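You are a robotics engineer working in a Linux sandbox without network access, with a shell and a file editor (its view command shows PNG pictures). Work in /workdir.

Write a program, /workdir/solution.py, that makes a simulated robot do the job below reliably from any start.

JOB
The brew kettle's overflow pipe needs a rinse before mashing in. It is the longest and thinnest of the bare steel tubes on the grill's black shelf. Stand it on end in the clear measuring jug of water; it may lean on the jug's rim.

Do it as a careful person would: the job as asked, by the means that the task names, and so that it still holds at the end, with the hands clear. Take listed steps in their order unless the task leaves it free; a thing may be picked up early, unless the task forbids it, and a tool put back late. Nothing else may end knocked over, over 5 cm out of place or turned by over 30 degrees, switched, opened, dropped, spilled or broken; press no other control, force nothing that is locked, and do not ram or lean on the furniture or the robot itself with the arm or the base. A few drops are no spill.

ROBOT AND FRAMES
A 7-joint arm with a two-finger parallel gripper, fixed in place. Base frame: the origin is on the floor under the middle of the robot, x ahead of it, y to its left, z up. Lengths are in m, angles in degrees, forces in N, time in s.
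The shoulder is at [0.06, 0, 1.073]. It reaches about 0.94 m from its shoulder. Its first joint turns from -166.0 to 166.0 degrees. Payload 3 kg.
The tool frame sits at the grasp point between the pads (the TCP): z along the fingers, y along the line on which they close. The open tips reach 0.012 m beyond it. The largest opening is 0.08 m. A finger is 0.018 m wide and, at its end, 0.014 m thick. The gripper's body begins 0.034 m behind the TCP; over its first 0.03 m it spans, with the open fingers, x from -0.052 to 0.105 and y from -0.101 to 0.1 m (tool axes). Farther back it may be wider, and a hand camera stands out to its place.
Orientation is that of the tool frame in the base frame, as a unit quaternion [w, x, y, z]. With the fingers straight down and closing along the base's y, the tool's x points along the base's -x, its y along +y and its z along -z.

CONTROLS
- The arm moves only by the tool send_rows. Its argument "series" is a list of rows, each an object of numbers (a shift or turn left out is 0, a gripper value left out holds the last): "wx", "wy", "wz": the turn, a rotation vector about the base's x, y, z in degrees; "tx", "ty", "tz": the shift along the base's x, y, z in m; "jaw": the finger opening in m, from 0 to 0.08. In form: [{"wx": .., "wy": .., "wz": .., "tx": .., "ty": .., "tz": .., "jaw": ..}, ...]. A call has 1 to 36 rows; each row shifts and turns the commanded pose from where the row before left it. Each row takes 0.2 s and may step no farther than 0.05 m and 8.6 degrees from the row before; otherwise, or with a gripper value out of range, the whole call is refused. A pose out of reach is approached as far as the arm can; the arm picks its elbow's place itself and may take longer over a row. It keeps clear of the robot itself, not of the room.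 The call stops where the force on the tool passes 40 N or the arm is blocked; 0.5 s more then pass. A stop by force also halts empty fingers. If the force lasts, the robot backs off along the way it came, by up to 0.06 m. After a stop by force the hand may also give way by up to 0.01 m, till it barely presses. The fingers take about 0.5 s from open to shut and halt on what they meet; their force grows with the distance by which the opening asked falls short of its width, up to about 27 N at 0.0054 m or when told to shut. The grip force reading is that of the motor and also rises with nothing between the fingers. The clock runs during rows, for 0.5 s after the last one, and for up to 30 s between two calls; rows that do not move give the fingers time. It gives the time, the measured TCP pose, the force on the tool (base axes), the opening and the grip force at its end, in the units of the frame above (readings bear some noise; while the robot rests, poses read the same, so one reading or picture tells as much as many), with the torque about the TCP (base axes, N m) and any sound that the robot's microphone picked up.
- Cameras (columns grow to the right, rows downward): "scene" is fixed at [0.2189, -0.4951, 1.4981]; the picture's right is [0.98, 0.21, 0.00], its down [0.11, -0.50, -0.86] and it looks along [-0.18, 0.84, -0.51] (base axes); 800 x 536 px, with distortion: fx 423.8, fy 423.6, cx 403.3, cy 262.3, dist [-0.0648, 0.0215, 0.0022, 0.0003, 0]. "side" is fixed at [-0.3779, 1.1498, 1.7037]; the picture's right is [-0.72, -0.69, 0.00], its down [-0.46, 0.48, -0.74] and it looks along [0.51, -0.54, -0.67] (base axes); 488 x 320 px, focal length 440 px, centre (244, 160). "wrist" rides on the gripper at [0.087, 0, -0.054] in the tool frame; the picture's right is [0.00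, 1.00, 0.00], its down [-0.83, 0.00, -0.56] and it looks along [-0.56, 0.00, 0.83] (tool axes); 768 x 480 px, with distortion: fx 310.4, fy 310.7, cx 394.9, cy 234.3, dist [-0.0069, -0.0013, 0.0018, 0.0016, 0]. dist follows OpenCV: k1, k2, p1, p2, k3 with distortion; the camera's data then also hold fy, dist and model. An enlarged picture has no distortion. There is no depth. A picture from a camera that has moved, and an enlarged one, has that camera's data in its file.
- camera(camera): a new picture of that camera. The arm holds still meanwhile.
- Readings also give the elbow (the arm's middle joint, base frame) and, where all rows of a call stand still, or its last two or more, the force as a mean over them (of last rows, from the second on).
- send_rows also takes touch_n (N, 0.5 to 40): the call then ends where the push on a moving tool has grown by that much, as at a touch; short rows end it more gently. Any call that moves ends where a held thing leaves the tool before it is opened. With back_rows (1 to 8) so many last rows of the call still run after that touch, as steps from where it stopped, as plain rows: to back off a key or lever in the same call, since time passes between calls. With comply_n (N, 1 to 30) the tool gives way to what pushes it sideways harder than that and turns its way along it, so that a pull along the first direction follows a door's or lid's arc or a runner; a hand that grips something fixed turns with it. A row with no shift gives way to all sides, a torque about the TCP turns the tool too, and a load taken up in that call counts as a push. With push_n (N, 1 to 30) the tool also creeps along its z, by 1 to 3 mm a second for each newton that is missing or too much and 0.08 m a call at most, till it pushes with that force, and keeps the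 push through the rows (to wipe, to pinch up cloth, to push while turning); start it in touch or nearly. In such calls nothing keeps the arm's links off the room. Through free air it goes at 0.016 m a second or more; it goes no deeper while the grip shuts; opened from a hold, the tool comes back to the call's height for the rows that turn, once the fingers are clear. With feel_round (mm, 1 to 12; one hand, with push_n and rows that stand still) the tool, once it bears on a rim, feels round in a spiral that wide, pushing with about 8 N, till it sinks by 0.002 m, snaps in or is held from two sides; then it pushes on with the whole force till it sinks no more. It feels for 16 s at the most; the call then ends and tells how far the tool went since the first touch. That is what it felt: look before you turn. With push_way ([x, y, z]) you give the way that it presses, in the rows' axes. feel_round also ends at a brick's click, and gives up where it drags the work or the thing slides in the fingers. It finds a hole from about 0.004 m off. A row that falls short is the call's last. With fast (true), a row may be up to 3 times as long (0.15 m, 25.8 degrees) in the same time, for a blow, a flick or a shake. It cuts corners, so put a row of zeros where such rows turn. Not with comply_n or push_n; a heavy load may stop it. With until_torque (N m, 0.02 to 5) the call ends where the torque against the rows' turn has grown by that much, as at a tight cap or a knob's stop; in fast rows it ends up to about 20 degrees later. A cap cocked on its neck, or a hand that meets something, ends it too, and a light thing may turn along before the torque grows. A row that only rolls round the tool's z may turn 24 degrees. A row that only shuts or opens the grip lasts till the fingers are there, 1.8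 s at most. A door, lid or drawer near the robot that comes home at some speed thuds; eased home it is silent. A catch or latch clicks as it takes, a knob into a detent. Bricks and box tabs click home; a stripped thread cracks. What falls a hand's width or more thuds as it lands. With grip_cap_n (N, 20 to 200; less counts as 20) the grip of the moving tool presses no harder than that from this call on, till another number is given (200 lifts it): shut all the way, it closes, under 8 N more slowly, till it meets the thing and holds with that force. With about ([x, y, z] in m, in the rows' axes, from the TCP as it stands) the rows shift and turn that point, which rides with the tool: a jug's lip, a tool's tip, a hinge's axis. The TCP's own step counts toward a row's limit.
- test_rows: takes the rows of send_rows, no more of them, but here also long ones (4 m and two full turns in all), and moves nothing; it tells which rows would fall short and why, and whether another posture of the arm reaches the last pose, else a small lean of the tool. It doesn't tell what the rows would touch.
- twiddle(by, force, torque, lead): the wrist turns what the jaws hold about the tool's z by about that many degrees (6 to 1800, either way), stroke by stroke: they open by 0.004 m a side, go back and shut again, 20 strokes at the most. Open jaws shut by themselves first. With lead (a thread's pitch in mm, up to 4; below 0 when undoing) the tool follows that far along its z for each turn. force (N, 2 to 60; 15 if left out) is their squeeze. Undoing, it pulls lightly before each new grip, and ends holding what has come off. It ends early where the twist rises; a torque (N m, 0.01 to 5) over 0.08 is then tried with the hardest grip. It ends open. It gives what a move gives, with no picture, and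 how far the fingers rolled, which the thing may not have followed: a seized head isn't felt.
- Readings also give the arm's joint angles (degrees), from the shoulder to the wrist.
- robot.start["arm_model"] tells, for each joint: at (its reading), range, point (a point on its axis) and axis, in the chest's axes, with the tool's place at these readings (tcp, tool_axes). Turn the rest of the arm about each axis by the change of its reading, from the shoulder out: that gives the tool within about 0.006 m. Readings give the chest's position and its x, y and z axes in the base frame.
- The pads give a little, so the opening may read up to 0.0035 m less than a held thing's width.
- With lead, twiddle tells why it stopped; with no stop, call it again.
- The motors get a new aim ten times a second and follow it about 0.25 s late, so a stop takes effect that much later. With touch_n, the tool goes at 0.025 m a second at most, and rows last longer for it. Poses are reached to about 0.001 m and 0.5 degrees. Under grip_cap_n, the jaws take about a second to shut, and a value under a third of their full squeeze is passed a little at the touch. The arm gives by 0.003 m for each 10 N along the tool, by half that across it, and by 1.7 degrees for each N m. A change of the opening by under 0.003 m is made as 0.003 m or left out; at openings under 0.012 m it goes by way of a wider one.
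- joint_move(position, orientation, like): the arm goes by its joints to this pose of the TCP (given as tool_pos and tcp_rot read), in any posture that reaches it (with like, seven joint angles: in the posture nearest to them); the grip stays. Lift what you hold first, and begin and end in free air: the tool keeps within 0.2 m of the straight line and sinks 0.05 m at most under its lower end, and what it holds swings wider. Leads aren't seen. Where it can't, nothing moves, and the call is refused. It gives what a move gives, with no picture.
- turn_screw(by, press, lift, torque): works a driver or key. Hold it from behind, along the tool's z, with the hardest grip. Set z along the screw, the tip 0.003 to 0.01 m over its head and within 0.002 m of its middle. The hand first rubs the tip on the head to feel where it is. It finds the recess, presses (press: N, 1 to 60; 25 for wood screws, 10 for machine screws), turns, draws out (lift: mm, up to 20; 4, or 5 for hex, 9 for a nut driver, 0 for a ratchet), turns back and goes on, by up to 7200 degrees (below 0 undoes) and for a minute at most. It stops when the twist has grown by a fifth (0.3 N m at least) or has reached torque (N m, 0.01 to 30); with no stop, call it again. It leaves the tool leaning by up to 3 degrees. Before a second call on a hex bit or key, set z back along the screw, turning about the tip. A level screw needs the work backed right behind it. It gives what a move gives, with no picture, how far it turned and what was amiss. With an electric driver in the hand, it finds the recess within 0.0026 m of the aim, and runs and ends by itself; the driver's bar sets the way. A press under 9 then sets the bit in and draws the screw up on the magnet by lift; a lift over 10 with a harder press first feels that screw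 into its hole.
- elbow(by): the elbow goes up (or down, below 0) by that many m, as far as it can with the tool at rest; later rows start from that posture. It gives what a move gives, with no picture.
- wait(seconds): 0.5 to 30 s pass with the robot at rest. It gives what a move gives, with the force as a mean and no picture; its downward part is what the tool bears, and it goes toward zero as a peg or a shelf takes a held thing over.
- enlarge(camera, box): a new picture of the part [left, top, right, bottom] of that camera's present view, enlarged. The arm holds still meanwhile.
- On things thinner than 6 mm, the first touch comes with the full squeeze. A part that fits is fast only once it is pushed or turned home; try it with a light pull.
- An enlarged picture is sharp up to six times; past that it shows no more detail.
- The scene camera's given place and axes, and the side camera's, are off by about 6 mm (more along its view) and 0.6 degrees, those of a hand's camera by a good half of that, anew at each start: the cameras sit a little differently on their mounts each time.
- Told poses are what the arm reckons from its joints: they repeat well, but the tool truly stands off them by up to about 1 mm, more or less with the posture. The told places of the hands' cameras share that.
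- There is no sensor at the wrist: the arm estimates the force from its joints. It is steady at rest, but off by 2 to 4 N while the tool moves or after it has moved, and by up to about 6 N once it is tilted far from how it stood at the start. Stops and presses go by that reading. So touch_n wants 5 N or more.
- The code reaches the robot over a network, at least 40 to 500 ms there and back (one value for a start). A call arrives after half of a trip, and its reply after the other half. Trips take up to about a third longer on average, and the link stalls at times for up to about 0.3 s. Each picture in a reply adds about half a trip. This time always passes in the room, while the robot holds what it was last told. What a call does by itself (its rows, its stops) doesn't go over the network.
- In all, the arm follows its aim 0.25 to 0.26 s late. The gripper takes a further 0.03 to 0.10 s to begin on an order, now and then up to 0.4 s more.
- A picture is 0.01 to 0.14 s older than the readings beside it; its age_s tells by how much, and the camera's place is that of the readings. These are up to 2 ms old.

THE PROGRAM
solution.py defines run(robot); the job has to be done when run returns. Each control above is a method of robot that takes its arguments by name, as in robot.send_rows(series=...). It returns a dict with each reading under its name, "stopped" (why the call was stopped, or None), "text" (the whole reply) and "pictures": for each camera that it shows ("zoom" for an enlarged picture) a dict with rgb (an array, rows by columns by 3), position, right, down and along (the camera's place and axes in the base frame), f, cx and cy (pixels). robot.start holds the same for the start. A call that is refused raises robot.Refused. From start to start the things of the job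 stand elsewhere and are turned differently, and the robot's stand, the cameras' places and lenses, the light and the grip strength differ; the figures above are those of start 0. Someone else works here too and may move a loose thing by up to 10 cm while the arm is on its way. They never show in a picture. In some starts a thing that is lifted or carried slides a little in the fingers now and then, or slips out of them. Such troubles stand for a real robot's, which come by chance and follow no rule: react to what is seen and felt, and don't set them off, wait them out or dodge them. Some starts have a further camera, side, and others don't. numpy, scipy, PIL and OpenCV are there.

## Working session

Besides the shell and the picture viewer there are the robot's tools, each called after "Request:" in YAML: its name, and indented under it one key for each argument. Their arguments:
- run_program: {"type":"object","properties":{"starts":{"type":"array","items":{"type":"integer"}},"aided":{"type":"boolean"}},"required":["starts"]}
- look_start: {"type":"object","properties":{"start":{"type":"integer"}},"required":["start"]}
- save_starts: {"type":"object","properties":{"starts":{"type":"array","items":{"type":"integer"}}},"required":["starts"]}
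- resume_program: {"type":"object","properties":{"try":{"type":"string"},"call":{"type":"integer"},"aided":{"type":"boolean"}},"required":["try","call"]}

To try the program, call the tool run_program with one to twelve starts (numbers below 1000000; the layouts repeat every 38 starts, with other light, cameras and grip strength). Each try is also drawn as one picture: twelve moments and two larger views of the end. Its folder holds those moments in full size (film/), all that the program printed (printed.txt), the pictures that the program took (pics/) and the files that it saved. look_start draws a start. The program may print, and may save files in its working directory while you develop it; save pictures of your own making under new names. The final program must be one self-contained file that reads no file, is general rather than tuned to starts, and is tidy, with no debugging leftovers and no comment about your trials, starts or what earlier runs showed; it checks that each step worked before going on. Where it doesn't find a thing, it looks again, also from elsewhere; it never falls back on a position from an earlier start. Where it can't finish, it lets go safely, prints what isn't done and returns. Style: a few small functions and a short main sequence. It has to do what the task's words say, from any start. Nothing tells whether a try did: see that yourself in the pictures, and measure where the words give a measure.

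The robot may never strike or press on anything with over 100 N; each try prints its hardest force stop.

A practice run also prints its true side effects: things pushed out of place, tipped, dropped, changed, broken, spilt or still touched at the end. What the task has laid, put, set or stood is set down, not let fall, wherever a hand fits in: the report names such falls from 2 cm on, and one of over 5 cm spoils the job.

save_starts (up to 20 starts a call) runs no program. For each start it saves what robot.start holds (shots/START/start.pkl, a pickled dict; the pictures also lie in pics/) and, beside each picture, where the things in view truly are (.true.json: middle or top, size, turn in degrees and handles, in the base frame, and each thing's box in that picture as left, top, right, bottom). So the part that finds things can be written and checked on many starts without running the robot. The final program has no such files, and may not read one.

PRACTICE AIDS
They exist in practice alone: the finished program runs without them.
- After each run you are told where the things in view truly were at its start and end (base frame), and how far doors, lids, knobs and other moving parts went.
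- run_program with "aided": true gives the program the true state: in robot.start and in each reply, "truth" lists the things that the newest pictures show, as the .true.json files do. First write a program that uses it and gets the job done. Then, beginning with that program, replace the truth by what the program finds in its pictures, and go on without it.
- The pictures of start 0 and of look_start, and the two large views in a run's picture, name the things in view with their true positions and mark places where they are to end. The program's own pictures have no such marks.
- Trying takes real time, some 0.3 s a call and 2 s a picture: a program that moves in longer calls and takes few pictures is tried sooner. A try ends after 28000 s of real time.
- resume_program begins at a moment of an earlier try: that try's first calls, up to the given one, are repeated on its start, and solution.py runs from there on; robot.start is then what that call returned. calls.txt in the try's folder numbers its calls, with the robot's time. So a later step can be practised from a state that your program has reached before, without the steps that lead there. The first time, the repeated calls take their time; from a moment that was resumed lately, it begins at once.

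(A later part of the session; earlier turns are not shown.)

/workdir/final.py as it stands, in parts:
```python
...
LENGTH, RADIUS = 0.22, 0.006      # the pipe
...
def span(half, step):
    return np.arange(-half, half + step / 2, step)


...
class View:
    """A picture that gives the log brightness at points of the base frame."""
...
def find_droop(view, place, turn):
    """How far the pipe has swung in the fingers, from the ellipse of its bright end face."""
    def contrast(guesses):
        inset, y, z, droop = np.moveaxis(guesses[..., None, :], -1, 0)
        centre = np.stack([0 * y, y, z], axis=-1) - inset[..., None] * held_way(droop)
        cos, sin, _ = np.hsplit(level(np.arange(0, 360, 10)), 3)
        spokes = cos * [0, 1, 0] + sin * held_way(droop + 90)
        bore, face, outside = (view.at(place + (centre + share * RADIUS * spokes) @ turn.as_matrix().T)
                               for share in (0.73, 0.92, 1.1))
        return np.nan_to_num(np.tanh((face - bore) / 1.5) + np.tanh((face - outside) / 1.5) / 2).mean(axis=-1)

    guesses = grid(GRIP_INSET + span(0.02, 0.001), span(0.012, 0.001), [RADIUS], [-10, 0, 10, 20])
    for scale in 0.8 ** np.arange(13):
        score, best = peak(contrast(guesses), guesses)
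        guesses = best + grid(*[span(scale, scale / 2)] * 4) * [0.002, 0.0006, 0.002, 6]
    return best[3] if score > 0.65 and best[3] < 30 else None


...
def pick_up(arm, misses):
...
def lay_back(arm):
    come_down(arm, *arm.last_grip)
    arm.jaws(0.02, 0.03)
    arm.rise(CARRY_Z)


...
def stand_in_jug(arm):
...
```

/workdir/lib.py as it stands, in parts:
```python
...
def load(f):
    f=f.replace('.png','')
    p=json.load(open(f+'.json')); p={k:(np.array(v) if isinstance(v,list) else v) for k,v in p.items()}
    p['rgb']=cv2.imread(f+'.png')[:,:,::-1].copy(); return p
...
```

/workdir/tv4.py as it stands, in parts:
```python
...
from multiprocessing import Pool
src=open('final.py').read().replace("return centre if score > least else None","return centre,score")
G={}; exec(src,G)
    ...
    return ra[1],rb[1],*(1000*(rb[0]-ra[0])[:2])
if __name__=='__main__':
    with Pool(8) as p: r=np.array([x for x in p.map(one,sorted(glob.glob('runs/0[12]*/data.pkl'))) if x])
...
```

Request:
run_program:
  starts: [10,11,12,8,14,15]
  aided: true

```text
start 10: the program ran to its end; ended at 417 s after 173 calls; force stops 0; side effects: overflow pipe was dropped, not set down; picture: runs/030_start10/film.png
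truly, at the start (base frame, m): overflow pipe middle [0.104, 0.588, 0.696], turned 74.0 degrees; measuring jug middle [0.195, 0.73, 0.762], turned 0.0 degrees; grain bowl middle [-0.471, 0.501, 0.79], turned -75.0 degrees
truly, at the end (base frame, m): overflow pipe middle [0.131, 0.659, 0.696], turned -84.0 degrees; measuring jug middle [0.195, 0.73, 0.762], turned 0.0 degrees; overflow inlet middle [0.082, 0.622, 0.703], turned -98.0 degrees; pipe collar middle [0.043, 0.666, 0.699], turned -88.0 degrees; pipe nut middle [0.032, 0.702, 0.694], turned -90.0 degrees; paper wad middle [0.211, 0.852, 0.715], turned -70.0 degrees; bagged spring middle [0.108, 0.498, 0.701], turned -173.0 degrees; brew sheet middle [0.089, 0.951, 0.69], its own corners [[-0.057, 1.049, 0.683], [-0.042, 0.834, 0.684], [0.236, 0.853, 0.69], [0.22, 1.068, 0.69]], 100% lying open
truly, parts that move: spray bottle trigger turns from 0 (shut) to 20 (open) degrees: -0 at the start, -0 to -0 on the way, -0 at the end; tablet button slides from 0 (shut) to 1 (open) mm: -0 at the start, -0 to -0 on the way, -0 at the end; rear lid clip turns from 0 (shut) to 148 (open) degrees: -0 at the start, -0 to -0 on the way, -0 at the end; right lid clip turns from 0 (shut) to 148 (open) degrees: -0 at the start, -0 to -0 on the way, -0 at the end
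scenario ['dropturn', '1.0']
pick_up: test drop
check_result: no pipe is seen standing in the jug
pick_up: the fingers did not close on the pipe
check_result: no pipe is seen standing in the jug
pick_up: the fingers did not close on the pipe
check_result: no pipe is seen standing in the jug
pick_up: the fingers did not close on the pipe
check_result: no pipe is seen standing in the jug
pick_up: the fingers did not close on the pipe
check_result: no pipe is seen standing in the jug
pick_up: the fingers did not close on the pipe
check_result: no pipe is seen standing in the jug
pick_up: the fingers did not close on the pipe
check_result: no pipe is seen standing in the jug
Not done: the pipe does not stand in the jug.

start 11: the program ran to its end; ended at 84 s after 37 calls; force stops 0; side effects: none; picture: runs/030_start11/film.png
truly, at the start (base frame, m): overflow pipe middle [0.154, 0.638, 0.696], turned 74.0 degrees; measuring jug middle [0.245, 0.78, 0.762], turned 0.0 degrees; spray bottle trigger middle [0.343, 0.381, 0.915], turned to -0.0 degrees (shut 0.0, open 20.0); spray bottle middle [0.338, 0.345, 0.825], turned -98.0 degrees
truly, at the end (base frame, m): overflow pipe middle [0.217, 0.75, 0.797], turned -50.0 degrees; measuring jug middle [0.245, 0.78, 0.762], turned 0.0 degrees; pipe collar middle [0.094, 0.712, 0.699], turned -112.0 degrees; overflow inlet middle [0.133, 0.665, 0.703], turned -108.0 degrees; pipe nut middle [0.082, 0.752, 0.694], turned -90.0 degrees; paper wad middle [0.261, 0.902, 0.715], turned -70.0 degrees; bagged spring middle [0.158, 0.548, 0.701], turned -173.0 degrees; brew sheet middle [0.139, 1.001, 0.69], its own corners [[-0.007, 1.099, 0.683], [0.008, 0.884, 0.684], [0.286, 0.903, 0.69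], [0.27, 1.118, 0.69]], 100% lying open; tablet middle [0.106, 1.045, 0.695], turned -92.0 degrees; mash plate middle [0.169, 0.494, 0.696], turned -90.0 degrees; spray bottle trigger middle [0.343, 0.381, 0.915], turned to -0.0 degrees (shut 0.0, open 20.0)
truly, parts that move: spray bottle trigger turns from 0 (shut) to 20 (open) degrees: -0 at the start, -0 to -0 on the way, -0 at the end; tablet button slides from 0 (shut) to 1 (open) mm: -0 at the start, -0 to -0 on the way, -0 at the end; rear lid clip turns from 0 (shut) to 148 (open) degrees: -0 at the start, -0 to -0 on the way, -0 at the end; right lid clip turns from 0 (shut) to 148 (open) degrees: -0 at the start, -0 to -0 on the way, -0 at the end
scenario ['short']
Done: the pipe stands in the jug.

start 12: the program ran to its end; ended at 86 s after 37 calls; force stops 0; side effects: none; picture: runs/030_start12/film.png
truly, at the start (base frame, m): overflow pipe middle [0.154, 0.588, 0.696], turned 74.0 degrees; measuring jug middle [0.245, 0.73, 0.762], turned 0.0 degrees; spray bottle trigger middle [0.343, 0.331, 0.915], turned to -0.0 degrees (shut 0.0, open 20.0); spray bottle middle [0.338, 0.295, 0.825], turned -98.0 degrees; mash plate middle [0.169, 0.444, 0.696], turned -90.0 degrees; bagged spring middle [0.158, 0.498, 0.701], turned -173.0 degrees; overflow inlet middle [0.133, 0.615, 0.703], turned -108.0 degrees
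truly, at the end (base frame, m): overflow pipe middle [0.23, 0.692, 0.8], turned -50.0 degrees; measuring jug middle [0.245, 0.73, 0.762], turned 0.0 degrees; overflow inlet middle [0.133, 0.615, 0.703], turned -108.0 degrees; pipe collar middle [0.094, 0.662, 0.699], turned -112.0 degrees; pipe nut middle [0.082, 0.702, 0.694], turned -90.0 degrees; paper wad middle [0.261, 0.852, 0.715], turned -70.0 degrees; bagged spring middle [0.158, 0.498, 0.701], turned -173.0 degrees; brew sheet middle [0.139, 0.951, 0.69], its own corners [[-0.007, 1.049, 0.683], [0.008, 0.834, 0.684], [0.286, 0.853, 0.69], [0.27, 1.068, 0.69]], 100% lying open; tablet middle [0.106, 0.995, 0.695], turned -92.0 degrees; mash plate middle [0.169, 0.444, 0.696], turned -90.0 degrees; spray bottle trigger middle [0.343, 0.331, 0.915], turned to -0.0 degrees (shut 0.0, open 20.0)
truly, parts that move: spray bottle trigger turns from 0 (shut) to 20 (open) degrees: -0 at the start, -0 to -0 on the way, -0 at the end; tablet button slides from 0 (shut) to 1 (open) mm: -0 at the start, -0 to -0 on the way, -0 at the end; rear lid clip turns from 0 (shut) to 148 (open) degrees: -0 at the start, -0 to -0 on the way, -0 at the end; right lid clip turns from 0 (shut) to 148 (open) degrees: -0 at the start, -0 to -0 on the way, -0 at the end
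scenario ['short']
Done: the pipe stands in the jug.

start 8: the program ran to its end; ended at 337 s after 133 calls; force stops 0; side effects: none; picture: runs/030_start8/film.png
truly, at the start (base frame, m): overflow pipe middle [0.154, 0.638, 0.696], turned 74.0 degrees; measuring jug middle [0.249, 0.773, 0.762], turned -3.0 degrees; spray bottle trigger middle [0.343, 0.381, 0.915], turned to -0.0 degrees (shut 0.0, open 20.0); spray bottle middle [0.338, 0.345, 0.825], turned -98.0 degrees
truly, at the end (base frame, m): overflow pipe middle [0.225, 0.734, 0.8], turned -156.0 degrees; measuring jug middle [0.249, 0.773, 0.762], turned -3.0 degrees; overflow inlet middle [0.132, 0.668, 0.703], turned -105.0 degrees; pipe collar middle [0.093, 0.712, 0.699], turned -112.0 degrees; pipe nut middle [0.082, 0.752, 0.694], turned -90.0 degrees; paper wad middle [0.261, 0.902, 0.715], turned -70.0 degrees; bagged spring middle [0.155, 0.554, 0.701], turned -174.0 degrees; brew sheet middle [0.139, 1.001, 0.69], its own corners [[-0.007, 1.099, 0.683], [0.008, 0.884, 0.684], [0.286, 0.903, 0.69], [0.27, 1.118, 0.69]], 100% lying open; tablet middle [0.106, 1.045, 0.695], turned -92.0 degrees; mash plate middle [0.165, 0.5, 0.696], turned -91.0 degrees; spray bottle trigger middle [0.343, 0.381, 0.915], turned to -0.0 degrees (shut 0.0, open 20.0)
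truly, parts that move: spray bottle trigger turns from 0 (shut) to 20 (open) degrees: -0 at the start, -0 to -0 on the way, -0 at the end; tablet button slides from 0 (shut) to 1 (open) mm: -0 at the start, -0 to -0 on the way, -0 at the end; rear lid clip turns from 0 (shut) to 148 (open) degrees: -0 at the start, -0 to -0 on the way, -0 at the end; right lid clip turns from 0 (shut) to 148 (open) degrees: -0 at the start, -0 to -0 on the way, -0 at the end
scenario ['dropturn', '0.2']
pick_up: test drop
check_result: no pipe is seen standing in the jug
stand_in_jug: the pipe did not sit well in the fingers
check_result: no pipe is seen standing in the jug
stand_in_jug: the pipe did not sit well in the fingers
check_result: no pipe is seen standing in the jug
Done: the pipe stands in the jug.

start 14: the program ran to its end; ended at 192 s after 73 calls; force stops 0; side effects: none; picture: runs/030_start14/film.png
truly, at the start (base frame, m): overflow pipe middle [0.154, 0.638, 0.696], turned 74.0 degrees; measuring jug middle [0.245, 0.78, 0.762], turned 0.0 degrees
truly, at the end (base frame, m): overflow pipe middle [0.223, 0.742, 0.8], turned -64.0 degrees; measuring jug middle [0.245, 0.78, 0.762], turned 0.0 degrees; overflow inlet middle [0.133, 0.666, 0.703], turned -107.0 degrees; pipe collar middle [0.094, 0.712, 0.699], turned -112.0 degrees; pipe nut middle [0.082, 0.752, 0.694], turned -90.0 degrees; paper wad middle [0.261, 0.902, 0.715], turned -70.0 degrees; bagged spring middle [0.158, 0.548, 0.701], turned -173.0 degrees; brew sheet middle [0.139, 1.001, 0.69], its own corners [[-0.007, 1.099, 0.683], [0.008, 0.884, 0.684], [0.286, 0.903, 0.69], [0.27, 1.118, 0.69]], 100% lying open; tablet middle [0.106, 1.045, 0.695], turned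 -92.0 degrees; mash plate middle [0.169, 0.494, 0.696], turned -90.0 degrees; spray bottle trigger middle [0.343, 0.381, 0.915], turned to -0.0 degrees (shut 0.0, open 20.0)
truly, parts that move: spray bottle trigger turns from 0 (shut) to 20 (open) degrees: -0 at the start, -0 to -0 on the way, -0 at the end; tablet button slides from 0 (shut) to 1 (open) mm: -0 at the start, -0 to -0 on the way, -0 at the end; rear lid clip turns from 0 (shut) to 148 (open) degrees: -0 at the start, -0 to -0 on the way, -0 at the end; right lid clip turns from 0 (shut) to 148 (open) degrees: -0 at the start, -0 to -0 on the way, -0 at the end
scenario ['layback']
stand_in_jug: the pipe did not sit well in the fingers
check_result: no pipe is seen standing in the jug
Done: the pipe stands in the jug.

start 15: the program ran to its end; ended at 171 s after 65 calls; force stops 0; side effects: none; picture: runs/030_start15/film.png
truly, at the start (base frame, m): overflow pipe middle [0.154, 0.588, 0.696], turned 74.0 degrees; measuring jug middle [0.245, 0.73, 0.762], turned 0.0 degrees; spray bottle trigger middle [0.343, 0.331, 0.915], turned to -0.0 degrees (shut 0.0, open 20.0); spray bottle middle [0.338, 0.295, 0.825], turned -98.0 degrees
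truly, at the end (base frame, m): overflow pipe middle [0.228, 0.692, 0.8], turned -132.0 degrees; measuring jug middle [0.245, 0.73, 0.762], turned 0.0 degrees; pipe collar middle [0.093, 0.662, 0.699], turned -112.0 degrees; overflow inlet middle [0.133, 0.613, 0.703], turned -100.0 degrees; pipe nut middle [0.082, 0.702, 0.694], turned -90.0 degrees; paper wad middle [0.262, 0.852, 0.715], turned -70.0 degrees; bagged spring middle [0.158, 0.498, 0.701], turned -173.0 degrees; brew sheet middle [0.139, 0.951, 0.69], its own corners [[-0.007, 1.049, 0.683], [0.008, 0.834, 0.684], [0.286, 0.853, 0.69], [0.27, 1.068, 0.69]], 100% lying open; tablet middle [0.106, 0.995, 0.695], turned -92.0 degrees; mash plate middle [0.169, 0.444, 0.696], turned -90.0 degrees; spray bottle trigger middle [0.343, 0.331, 0.915], turned to -0.0 degrees (shut 0.0, open 20.0)
truly, parts that move: spray bottle trigger turns from 0 (shut) to 20 (open) degrees: -0 at the start, -0 to -0 on the way, -0 at the end; tablet button slides from 0 (shut) to 1 (open) mm: -0 at the start, -0 to -0 on the way, -0 at the end; rear lid clip turns from 0 (shut) to 148 (open) degrees: -0 at the start, -0 to -0 on the way, -0 at the end; right lid clip turns from 0 (shut) to 148 (open) degrees: -0 at the start, -0 to -0 on the way, -0 at the end
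scenario ['dropturn', '0.55']
pick_up: test drop
check_result: no pipe is seen standing in the jug
Done: the pipe stands in the jug.
```

```bash
cd /workdir && grep -B2 "find_droop" runs/030_start8/log.txt runs/030_start15/log.txt runs/030_start11/log.txt -h | cut -c1-150; grep -h "stand_in_jug " runs/030_start11/log.txt | cut -c1-150; python - <<'E'
from PIL import Image
import pickle
L=[]
for s in (8,15,11):
    D=pickle.load(open(f'runs/030_start{s}/data.pkl','rb'))
    L+=[d for d in D if d['tag']=='stand_in_jug' and d['p'][2]>1.0]
im=Image.new('RGB',(280*len(L),320))
for i,d in enumerate(L): im.paste(Image.fromarray(d['pic']['rgb']).crop((320,250,460,410)).resize((280,320),Image.BICUBIC),(280*i,0))
im.save('m.png')
E
```

```text
50 stand_in_jug/hang_over/hang_over 120.2 [0.228 0.709 1.071] 0.0113 (0.23 0.737 0.985) 161 [-90.  -0.   3.] (0.249 0.773 0.762)  
    score 0.341 [ 0.0216  0.0117 -0.0033  1.3658]
   find_droop -> None
--
85 stand_in_jug/hang_over/hang_over 215.6 [0.228 0.71  1.072] 0.0112 (0.231 0.737 0.99) 161 [-86.   0.   4.] (0.249 0.773 0.762)  
    score 0.9836 [2.25000e-02 2.40000e-03 9.20000e-03 3.22916e+01]
   find_droop -> None
--
120 stand_in_jug/hang_over/hang_over 310.3 [0.229 0.709 1.071] 0.0112 (0.232 0.736 0.991) 161 [-84.  -0.   4.] (0.249 0.773 0.762)  
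    score 1.1957 [ 2.7300e-02  1.5000e-03 -2.3000e-03  9.5341e+00]
   find_droop -> 9.5341
--
52 stand_in_jug/hang_over/hang_over 140.4 [0.224 0.663 1.071] 0.0114 (0.229 0.695 0.981) 162 [-96.  -1.   6.] (0.245 0.73 0.762)  
    score 1.1249 [0.0161 0.0008 0.0046 0.0137]
   find_droop -> 0.0137
--
24 stand_in_jug/hang_over/hang_over 59.1 [0.223 0.716 1.07 ] 0.0112 (0.229 0.749 0.975) 163 [-101.   -0.    7.] (0.245 0.78 0.762)  
    score 1.1459 [ 1.230e-02 -1.300e-03 -2.000e-04  8.398e-01]
   find_droop -> 0.8398
27 stand_in_jug 68.4 [0.223 0.717 0.898] 0.0112 (0.228 0.752 0.8) 162 [-104.   -0.    6.] (0.245 0.78 0.762)  
28 stand_in_jug 69.8 [0.223 0.717 0.897] 0.0112 (0.228 0.753 0.8) 161 [-103.   -1.    7.] (0.245 0.78 0.762) stopped in row 4: the force on the tool c
29 stand_in_jug 71.0 [0.223 0.715 0.898] 0.0112 (0.228 0.75 0.8) 161 [-104.   -0.    7.] (0.245 0.78 0.762)  
31 stand_in_jug 74.0 [0.223 0.715 0.898] 0.05 (0.217 0.75 0.797) 155 [-107.   -3.   -4.] (0.245 0.78 0.762)  
32 stand_in_jug 75.8 [0.166 0.695 0.892] 0.05 (0.217 0.75 0.797) 155 [-107.   -3.   57.] (0.245 0.78 0.762)  
33 stand_in_jug 78.5 [0.167 0.695 1.07 ] 0.05 (0.217 0.75 0.797) 155 [-276.   49.   39.] (0.245 0.78 0.762)  
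```

View /workdir/m.png

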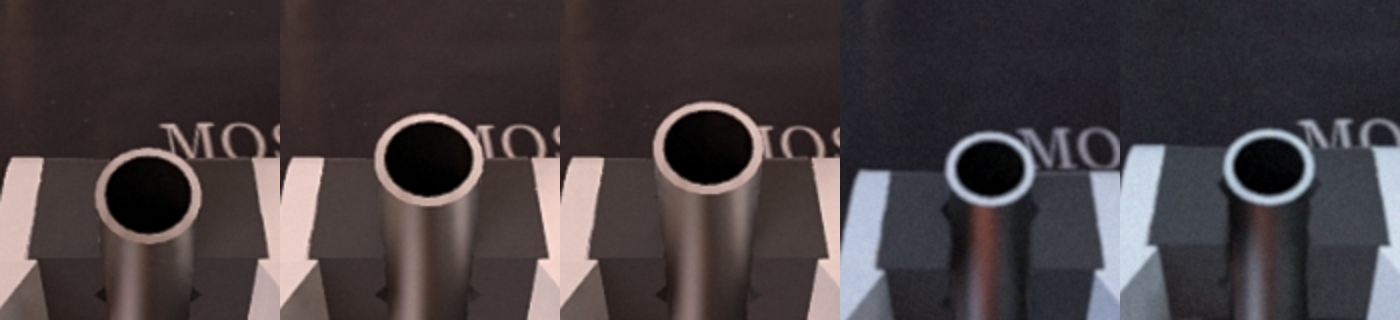

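```bash
cd /workdir && cat > tv3.py <<'E'
import glob,pickle,numpy as np,time
import final as F
from scipy.spatial.transform import Rotation
from multiprocessing import Pool
src=open('final.py').read().replace("return best[3] if score > 0.65 and best[3] < 30 else None","return score,best")
V=[]
for z,d in (("[RADIUS]","[-10, 0, 10, 20]"),("[-0.002,0.002,0.006]","[-10, 0, 10, 20]"),("[-0.002,0.002,0.006]","[0,15]"),("[0,0.006]","[0,10]"),("span(RADIUS, RADIUS/2)","[0, 15]")):
    G={}; exec(src.replace("[RADIUS], [-10, 0, 10, 20])",f"{z}, {d})"),G); V.append(G)
def one(f):
    out=[]
    for d in pickle.load(open(f,'rb')):
        if d['tag']=='stand_in_jug' and d['p'][2]>1.0:
            R=Rotation.from_quat(d['q']); tr=np.nan
            if 'overflow pipe' in d['T']:
                c=R.inv().apply(np.array(d['T']['overflow pipe']['centre'])-d['p']); tr=np.degrees(np.arctan2(c[2]-0.006,-c[0]))
            v=F.View(d['pic'],0)
            r=[G['find_droop'](v,d['p'],R) for G in V]
            out.append((f[5:-9],tr,np.array([(s,b[3]) for s,b in r])))
    return out
if __name__=='__main__':
    with Pool(2) as p: O=sum(p.map(one,sorted(glob.glob('runs/0[123]*/data.pkl'))),[])
    ok=[o for o in O if int(o[0][:3]) not in (25,27,30)]
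    print(len(O),len(ok))
    A=np.array([o[2] for o in ok]); T=np.array([o[1] for o in ok])
    print('min score',A[:,:,0].min(0).round(2),'max|droop|',abs(A[:,:,1]).max(0).round(1),'rms err',np.sqrt(np.nanmean((A[:,:,1]-T[:,None])**2,0)).round(2))
    for n,t,a in O:
        if a[:,0].min()<0.85 or abs(a[:,1]).max()>5: print(n,round(t,1),*['%.2f/%.1f'%tuple(x) for x in a])
E
time python tv3.py
```

```text
104 64
min score [0.94 0.94 0.94 0.94 0.94] max|droop| [2.4 2.4 4.6 4.6 4.6] rms err [1.49 1.51 1.6  1.58 1.6 ]
025_start18 -15.9 0.27/-13.6 0.27/-13.6 0.26/-15.7 0.26/-15.7 0.20/7.3
025_start19 6.7 1.20/10.2 1.20/10.2 1.20/9.9 1.20/10.2 1.20/9.9
025_start19 6.6 1.18/8.8 1.18/8.8 1.18/8.6 1.18/8.8 1.18/8.6
025_start5 5.7 1.23/6.2 1.23/5.9 1.23/5.9 1.23/6.2 1.23/5.4
027_start19 2.2 0.26/21.9 1.08/15.6 1.08/16.5 0.56/-11.3 1.08/14.8
027_start21 11.5 1.11/10.3 1.11/10.3 1.11/10.0 1.11/10.3 1.11/10.0
027_start5 -32.6 0.22/-14.8 0.26/28.5 0.28/16.1 0.16/7.0 0.28/9.9
027_start5 -30.0 0.18/12.9 0.18/11.6 0.18/-1.2 0.18/11.6 0.26/13.5
030_start8 -2.1 0.91/23.5 1.21/4.1 1.21/3.9 1.21/7.5 1.21/3.6
030_start8 -1.6 1.22/8.7 1.23/5.6 1.23/5.9 1.23/5.6 1.23/6.2
030_start8 -1.6 1.17/13.4 1.17/13.4 1.21/5.0 1.21/5.5 1.21/5.4
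real	0m47.405s
user	1m23.110s
sys	0m6.651s
```

```bash
cd /workdir && python - <<'E'
s=open('tv3.py').read()
a=s.index('for z,d in'); b=s.index('def one')
s=s[:a]+'''for z,d,it in (("[-0.002,0.002,0.006]","[-10, 0, 10, 20]","0.85 ** np.arange(20)"),("[-0.002,0.002,0.006]","[0,15]","0.85 ** np.arange(20)"),("[-0.002,0.002,0.006]","[-5,5,15]","0.8 ** np.arange(13)"),("[-0.002,0.002,0.006]","[-5,5,15]","0.85 ** np.arange(20)")):
    G={}; exec(src.replace("[RADIUS], [-10, 0, 10, 20])",f"{z}, {d})").replace("0.8 ** np.arange(13)",it),G); V.append(G)
'''+s[b:]
open('tv3.py','w').write(s)
E
time python tv3.py
```

```text
104 64
min score [0.94 0.94 0.94 0.94] max|droop| [2.2 3.8 3.1 1.9] rms err [1.19 1.35 1.46 1.2 ]
025_start18 -15.9 0.27/-13.7 0.26/-15.5 0.26/-15.2 0.26/-15.2
025_start19 6.7 1.20/9.7 1.20/9.9 1.20/9.9 1.20/9.9
025_start19 6.6 1.18/8.0 1.18/8.0 1.18/8.6 1.18/8.0
025_start5 5.7 1.23/6.0 1.23/6.0 1.23/5.6 1.23/5.8
027_start19 2.2 1.08/15.6 1.08/15.5 0.57/-12.6 1.03/1.1
027_start21 11.5 1.11/9.7 1.11/9.9 1.11/10.0 1.11/9.9
027_start5 -32.6 0.26/31.9 0.28/11.9 0.28/16.1 0.28/11.9
027_start5 -30.0 0.18/11.8 0.18/-0.8 0.26/14.3 0.26/13.4
030_start8 -1.6 1.23/5.2 1.23/5.5 1.23/5.9 1.23/5.5
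030_start8 -1.6 1.19/10.7 1.21/4.0 1.21/5.0 1.21/4.0
real	0m48.804s
user	1m28.655s
sys	0m4.868s
```

```bash
cd /workdir && python - <<'E'
s=open('final.py').read()
def rep(a,b):
    global s
    assert s.count(a)==1,a
    s=s.replace(a,b)
rep("span(0.012, 0.001), [RADIUS], [-10, 0, 10, 20])","span(0.012, 0.001), [-0.002, 0.002, 0.006], [-10, 0, 10, 20])")
rep("0.8 ** np.arange(13)","0.85 ** np.arange(20)")
open('final.py','w').write(s)
E
cp final.py solution.py && python -m pyflakes solution.py; awk 'length>118' solution.py; sed -n '1,28p;125,400p' solution.py
```

```text
"""Stand the overflow pipe on end in the measuring jug."""
import numpy as np
from scipy.ndimage import gaussian_filter, map_coordinates, uniform_filter1d
from scipy.signal import fftconvolve
from scipy.spatial.transform import Rotation

# Sizes in m, angles in degrees.
SHELF_Z = 0.69
AREA, AREA_HALF = np.array([0.18, 0.66, SHELF_Z]), np.array([0.21, 0.40])  # where to search
SEARCH_SPOTS = AREA[:2] + np.array([(0.06, 0), (0, -0.12), (0, 0.08), (-0.08, 0)])
GRILL_X = 0.35                    # the hand stays short of this
LENGTH, RADIUS = 0.22, 0.006      # the pipe
RIM, RIM_Z = 0.0585, SHELF_Z + 0.145
FLOOR_Z = SHELF_Z + 0.005         # inside the jug
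CARRY_Z = RIM_Z + 0.1             # a level pipe passes over the jug
CLEAR_Z = RIM_Z + LENGTH + 0.015  # a hanging one does, too
GRIP_INSET = 0.023                # from the pipe's end to the middle of the fingers
LEAN, LEAN_TO = 18, -90           # the pipe is set down just short of the rim, towards that heading
APPROACH = 20                     # heading of the fingers at the jug
CAMERA_TILT = 34                  # between the fingers and the hand camera's view
ATTEMPTS = 7
UP = np.array([0.0, 0.0, 1.0])
FINGERS_DOWN = Rotation.from_euler("y", 180, degrees=True)


class Trouble(Exception):
    """A step did not work out."""


def find_jug(view, near, half, least):
    """Middle of the jug's rim: a fine bright line whose grain runs round a circle."""
    def slope(values):
        along_x, along_y = np.gradient(values)
        return along_x + 1j * along_y

    points = square(np.r_[near[:2], RIM_Z], half + 0.07, 0.001)
    edge = np.nan_to_num(slope(view.at(points)))
    grain = gaussian_filter(edge ** 2, 1) / (gaussian_filter(abs(edge) ** 2, 1) + 1e-4)
    line = -gaussian_filter(slope(edge), 1)
    field = (grain + line / (abs(line) + 0.005)) / 2
    offsets = square(0, 0.07, 0.001) @ [1, 1j, 0]
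    scores = []
    for radius in RIM + span(0.0015, 0.001):
        ring = np.exp(-((abs(offsets) - radius) / 0.001) ** 2)
        ring = ring / ring.sum() * np.exp(-2j * np.angle(offsets))
        scores.append(fftconvolve(field, ring, "valid").real)
    centres = points[70:-70, 70:-70]
    score, centre = peak(np.max(scores, axis=0) * in_area(centres), centres)
    return centre if score > least else None


def find_droop(view, place, turn):
    """How far the pipe has swung in the fingers, from the ellipse of its bright end face."""
    def contrast(guesses):
        inset, y, z, droop = np.moveaxis(guesses[..., None, :], -1, 0)
        centre = np.stack([0 * y, y, z], axis=-1) - inset[..., None] * held_way(droop)
        cos, sin, _ = np.hsplit(level(np.arange(0, 360, 10)), 3)
        spokes = cos * [0, 1, 0] + sin * held_way(droop + 90)
        bore, face, outside = (view.at(place + (centre + share * RADIUS * spokes) @ turn.as_matrix().T)
                               for share in (0.73, 0.92, 1.1))
        return np.nan_to_num(np.tanh((face - bore) / 1.5) + np.tanh((face - outside) / 1.5) / 2).mean(axis=-1)

    guesses = grid(GRIP_INSET + span(0.02, 0.001), span(0.012, 0.001), [-0.002, 0.002, 0.006], [-10, 0, 10, 20])
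    for scale in 0.85 ** np.arange(20):
        score, best = peak(contrast(guesses), guesses)
        guesses = best + grid(*[span(scale, scale / 2)] * 4) * [0.002, 0.0006, 0.002, 6]
    return best[3] if score > 0.65 and best[3] < 30 else None


def pipe_stands_in(view, jug):
    """Whether both edges of a tube run from the jug's floor up over its rim, seen from above."""
    heading, aside, past = np.moveaxis(grid(np.arange(0, 360, 1.5), span(0.024, 0.002), [0, 0.015, 0.03]), -1, 0)
    foot = np.r_[jug[:2], FLOOR_Z] + aside[..., None] * level(heading + 90) - past[..., None] * level(heading)
    way = unit(jug + (RIM - RADIUS) * level(heading) - foot)[..., None, :]
    axis = foot[..., None, :] + way * np.linspace(0.05, LENGTH - 0.01, 30)[:, None]
    side = RADIUS * unit(np.cross(way, axis - view.eye))
    edges = [abs(view.at(axis + 0.75 * out) - view.at(axis + 1.25 * out)) for out in (side, -side)]
    score = np.tanh(np.nan_to_num(np.minimum(*edges)) / 0.2).mean(axis=-1).max()
    return score > 0.5


# ---------------------------------------------------------------- moving

class Arm:
    def __init__(self, robot):
        self.robot = robot
        self.take(robot.start)
        self.camera = self.turn.inv().apply(robot.start["pictures"]["wrist"]["position"] - self.place)
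        self.camera_error = np.zeros(3)
        self.last_grip = None

    def take(self, reply):
        self.place = np.array(reply["tool_pos"])
        self.turn = Rotation.from_quat(np.roll(reply["tcp_rot"], -1))
        self.gap = reply["finger_gap"]
        self.stopped = reply.get("stopped")

    def holds_pipe(self):
        return self.last_grip is not None and abs(self.gap - 2 * RADIUS) < 0.0025

    def rows(self, goal, turn=None, about=(0, 0, 0), step=0.03):
        """Rows that take the tool's point `about` straight to the goal while the tool turns."""
        first, last = split(self.turn), split(self.turn if turn is None else turn)
        start = self.place + self.turn.apply(about)
        sweep = np.linalg.norm(last - first)
        way = np.linalg.norm(goal - start) + np.radians(sweep) * np.linalg.norm(about)
        count = int(max(2, way / step + 1, sweep / 7 + 1))
        turns = [join(parts) for parts in np.linspace(first, last, count + 1)]
        places = np.linspace(start, goal, count + 1) - [t.apply(about) for t in turns]
        steps = [np.r_[shift, (b * a.inv()).as_rotvec(degrees=True)].tolist()
                 for shift, a, b in zip(np.diff(places, axis=0), turns, turns[1:])]
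        return [dict(zip(("tx", "ty", "tz", "wx", "wy", "wz"), s)) for s in steps]

    def send(self, rows, **options):
        for i in range(0, len(rows), 36):
            self.take(self.robot.send_rows(series=rows[i:i + 36], **options))
            if self.stopped:
                break

    def can_reach(self, goal, turn):
        return "fall short" not in self.robot.test_rows(series=self.rows(goal, turn, step=0.1)[:36])["text"]

    def move(self, goal, turn=None, about=(0, 0, 0), step=0.03, slack=0.008):
        self.send(self.rows(goal, turn, about, step) + [{}])
        if self.stopped or np.linalg.norm(self.place + self.turn.apply(about) - goal) > slack:
            raise Trouble(self.stopped or "a move fell short")

    def feel(self, shift, step, tries=1):
        """Shift until the tool touches something; tells whether it did. Further tries rule out force noise."""
        goal, gap = self.place + shift, self.gap
        for _ in range(tries):
            self.send(self.rows(goal, step=step), touch_n=6)
            if not self.stopped or abs(self.gap - gap) > RADIUS:
                break
        return bool(self.stopped)

    def jaws(self, *openings):
        self.send([row for opening in openings for row in ({"jaw": opening}, {})])

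    def rise(self, height):
        if self.place[2] < height - 0.005:
            self.move(np.r_[self.place[:2], height], step=0.02, slack=0.02)

    def to_posture(self, angles):
        model = self.robot.start["arm_model"]
        place, turn = np.array(model["tcp"]), Rotation.from_matrix(np.transpose(model["tool_axes"]))
        for angle, at, point, axis in list(zip(angles, model["at"], model["point"], model["axis"]))[::-1]:
            joint = Rotation.from_rotvec((angle - at) * np.array(axis), degrees=True)
            place, turn = joint.apply(place - point) + point, joint * turn
        self.take(self.robot.joint_move(position=(place + self.robot.start["chest position"]).tolist(),
                                        orientation=np.roll(turn.as_quat(), 1).tolist(), like=angles))
        if self.stopped:
            raise Trouble(self.stopped)

    def look(self):
        picture = self.robot.camera(camera="wrist")["pictures"]["wrist"]
        return View(picture, -self.turn.apply(self.camera_error))

    def overhead(self, spot, heading, height):
        """The pose in which the hand camera looks straight down on the spot."""
        turn = tool(heading, CAMERA_TILT)
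        return np.r_[spot[:2], SHELF_Z + height] - turn.apply(self.camera), turn

    def look_down(self, spot, heading, height):
        self.move(*self.overhead(spot, heading, height), slack=0.15)
        return self.look()


# ---------------------------------------------------------------- steps

def clear_the_mast(arm):
    """If the forearm is caught behind the robot's mast, go back round it and over the shoulder."""
    if arm.can_reach(*arm.overhead(SEARCH_SPOTS[0], 0, 0.43)):
        return
    for place, heading in (((-0.30, 0.40, 1.15), 15), ((-0.45, 0.25, 1.25), 45),
                           ((-0.48, 0.00, 1.35), 75), ((-0.38, -0.15, 1.42), 100)):
        arm.move(np.array(place), tool(heading), slack=0.05)
    for angles in ([78, -62, 6, 74, 16, 77, 83], [68, -14, -37, 61, 30, 85, 64], [67, 22, 9, 89, 26, 79, 67]):
        arm.to_posture(angles)


def locate_jug(arm, heading):
    for spot in SEARCH_SPOTS:
        jug = find_jug(arm.look_down(spot, heading, 0.43), AREA, 0.4, least=0.43)
        if jug is not None:
            return jug
    raise Trouble("the jug was not found")


def locate_pipe(arm):
    """Search the shelf, then measure from two opposite sides, which also shows the camera's error."""
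    for spot in SEARCH_SPOTS:
        rough = find_pipe(arm.look_down(spot, 0, 0.5), AREA, 0.46, span(90, 1.5), 0.002)
        if rough is None:
            continue
        middle, heading = rough
        spot = min(middle[0], GRILL_X - 0.12), middle[1]
        fits = [find_pipe(arm.look_down(spot, side, 0.36), middle, 0.17, heading + span(3, 0.5), 0.001)
                for side in (180, 0)]
        if all(fits) and np.linalg.norm(fits[1][0] - fits[0][0]) < 0.025:
            arm.camera_error += arm.turn.inv().apply(fits[1][0] - fits[0][0]) / 2
            return (fits[0][0] + fits[1][0]) / 2, (fits[0][1] + fits[1][1]) / 2
    raise Trouble("the pipe was not found on the shelf")


def possible_grips(arm, middle, heading, jug):
    """Grips at the pipe's ends that keep the hand clear of the jug and the grill, the best first."""
    grips = []
    for way, inset in grid([heading, heading + 180], [GRIP_INSET, GRIP_INSET / 2]).reshape(-1, 2):
        place, turn = middle - (LENGTH / 2 - inset) * level(way), tool(way)
        hand = place + turn.apply([(0, -0.07, 0), (0, 0, 0), (0, 0.07, 0), (0.07, 0, 0)])
        room = min(np.linalg.norm((hand - jug)[:, :2], axis=1).min() - RIM, GRILL_X - hand[:, 0].max())
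        if room > 0.035 and arm.can_reach(place, turn):
            grips.append((place, turn))
    if not grips:
        raise Trouble("neither end of the pipe is in reach")
    return grips


def come_down(arm, place, turn):
    """Lower the fingers by touch until they meet the shelf."""
    arm.move(np.r_[place[:2], CARRY_Z], turn)
    touched = arm.feel(place + 0.018 * UP - arm.place, 0.005, tries=2) or arm.feel(-0.025 * UP, 0.001)
    if not touched or arm.place[2] > SHELF_Z + 0.04:
        raise Trouble("the fingers did not come down to the shelf")


def pick_up(arm, misses):
    arm.jaws(0.08)
    jug = locate_jug(arm, 0)
    grips = possible_grips(arm, *locate_pipe(arm), jug)
    arm.last_grip = grips[misses // 2 % len(grips)]
    arm.jaws(0.03)
    come_down(arm, *arm.last_grip)
    arm.jaws(0)
    if not arm.holds_pipe():
        arm.jaws(0.03)
        raise Trouble("the fingers did not close on the pipe")
    arm.move(arm.place + 0.04 * UP, step=0.01)
    arm.rise(CARRY_Z)


def lay_back(arm):
    come_down(arm, *arm.last_grip)
    arm.jaws(0.02, 0.03)
    arm.rise(CARRY_Z)


def hang_over(arm, foot, down, droop):
    """Hold the pipe along `down` with its free end above the rim, straight over the foot."""
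    tip = RADIUS * UP + (LENGTH - GRIP_INSET) * held_way(droop)
    turn = Rotation.align_vectors([down, level(APPROACH - 90)], [held_way(droop), (0, 1, 0)], weights=[1e4, 1])[0]
    arm.move(foot + 0.175 * UP - 0.015 * down, turn, about=tip)
    return tip


def stand_in_jug(arm):
    jug = locate_jug(arm, 180)
    foot = np.r_[jug[:2], FLOOR_Z]
    down = -unit(UP + np.tan(np.radians(LEAN)) * level(LEAN_TO))
    hang_over(arm, foot, down, 0)
    droop = find_droop(arm.look(), arm.place, arm.turn)
    if droop is None:
        lay_back(arm)
        raise Trouble("the pipe did not sit well in the fingers")
    tip = hang_over(arm, foot, down, droop)
    touched = arm.feel(-0.175 * UP, 0.005, tries=2) or arm.feel(0.04 * down, 0.002)
    if not touched or not arm.holds_pipe() or (arm.place + arm.turn.apply(tip))[2] > FLOOR_Z + 0.02:
        raise Trouble("the pipe was not set on the jug's floor")
    arm.move(arm.place - 0.002 * down)
    if find_jug(arm.look(), jug, 0.012, least=0.19) is None:
        raise Trouble("the jug is no longer where it was")
    arm.jaws(0.016, 0.022, 0.028, 0.036, 0.05)
    arm.move(arm.place - 0.06 * arm.turn.apply(UP), step=0.015)
    arm.rise(CLEAR_Z)


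def check_result(arm):
    jug = locate_jug(arm, 180)
    if not pipe_stands_in(arm.look_down(jug, 180, 0.43), jug):
        raise Trouble("no pipe is seen standing in the jug")


def worked(step, arm, *args):
    """Run a step; after a trouble, report it and lift the hand clear."""
    try:
        step(arm, *args)
        return True
    except (Trouble, arm.robot.Refused) as trouble:
        print(f"{step.__name__}: {trouble}")
        arm.send(arm.rows(np.r_[arm.place[:2], max(arm.place[2], CLEAR_Z)], step=0.015))
        return False


def run(robot):
    arm = Arm(robot)
    worked(clear_the_mast, arm)
    misses = 0
    for _ in range(ATTEMPTS):
        if arm.holds_pipe() or worked(pick_up, arm, misses):
            worked(stand_in_jug, arm)
        else:
            misses += 1
        if not arm.holds_pipe() and worked(check_result, arm):
python3.13: No module named pyflakes
```

```bash
cd /workdir && python - <<'E'
s=open('final.py').read()
def rep(a,b):
    global s
    assert s.count(a)==1,a
    s=s.replace(a,b)
rep("def pick_up(arm, misses):\n",'def pick_up(arm, misses):\n    """Take the pipe by an end and lift it; after two misses with one grip, the next grip is used."""\n')
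rep("def lay_back(arm):\n",'def lay_back(arm):\n    """Set the pipe down where it was taken."""\n')
rep("def stand_in_jug(arm):\n",'def stand_in_jug(arm):\n    """Lower the free end by touch to the jug\'s floor, make sure of the rim, and let the pipe lean on it."""\n')
rep("tells whether it did. Further tries rule out force noise.","tells whether it did. More tries rule out force noise.")
open('final.py','w').write(s)
E
cp final.py solution.py && python -c "import solution" && grep -nE "open\(|pickle|truth|_log" solution.py; tail -18 solution.py; md5sum solution.py; python -c "print([n%38 for n in range(380000,380012)])"
```

```text
        return False


def run(robot):
    arm = Arm(robot)
    worked(clear_the_mast, arm)
    misses = 0
    for _ in range(ATTEMPTS):
        if arm.holds_pipe() or worked(pick_up, arm, misses):
            worked(stand_in_jug, arm)
        else:
            misses += 1
        if not arm.holds_pipe() and worked(check_result, arm):
            print("Done: the pipe stands in the jug.")
            return
    if arm.holds_pipe():
        worked(lay_back, arm)
    print("Not done: the pipe does not stand in the jug.")
a53cbb69a3c283ca37d8438509532fd7  solution.py
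[0, 1, 2, 3, 4, 5, 6, 7, 8, 9, 10, 11]
```

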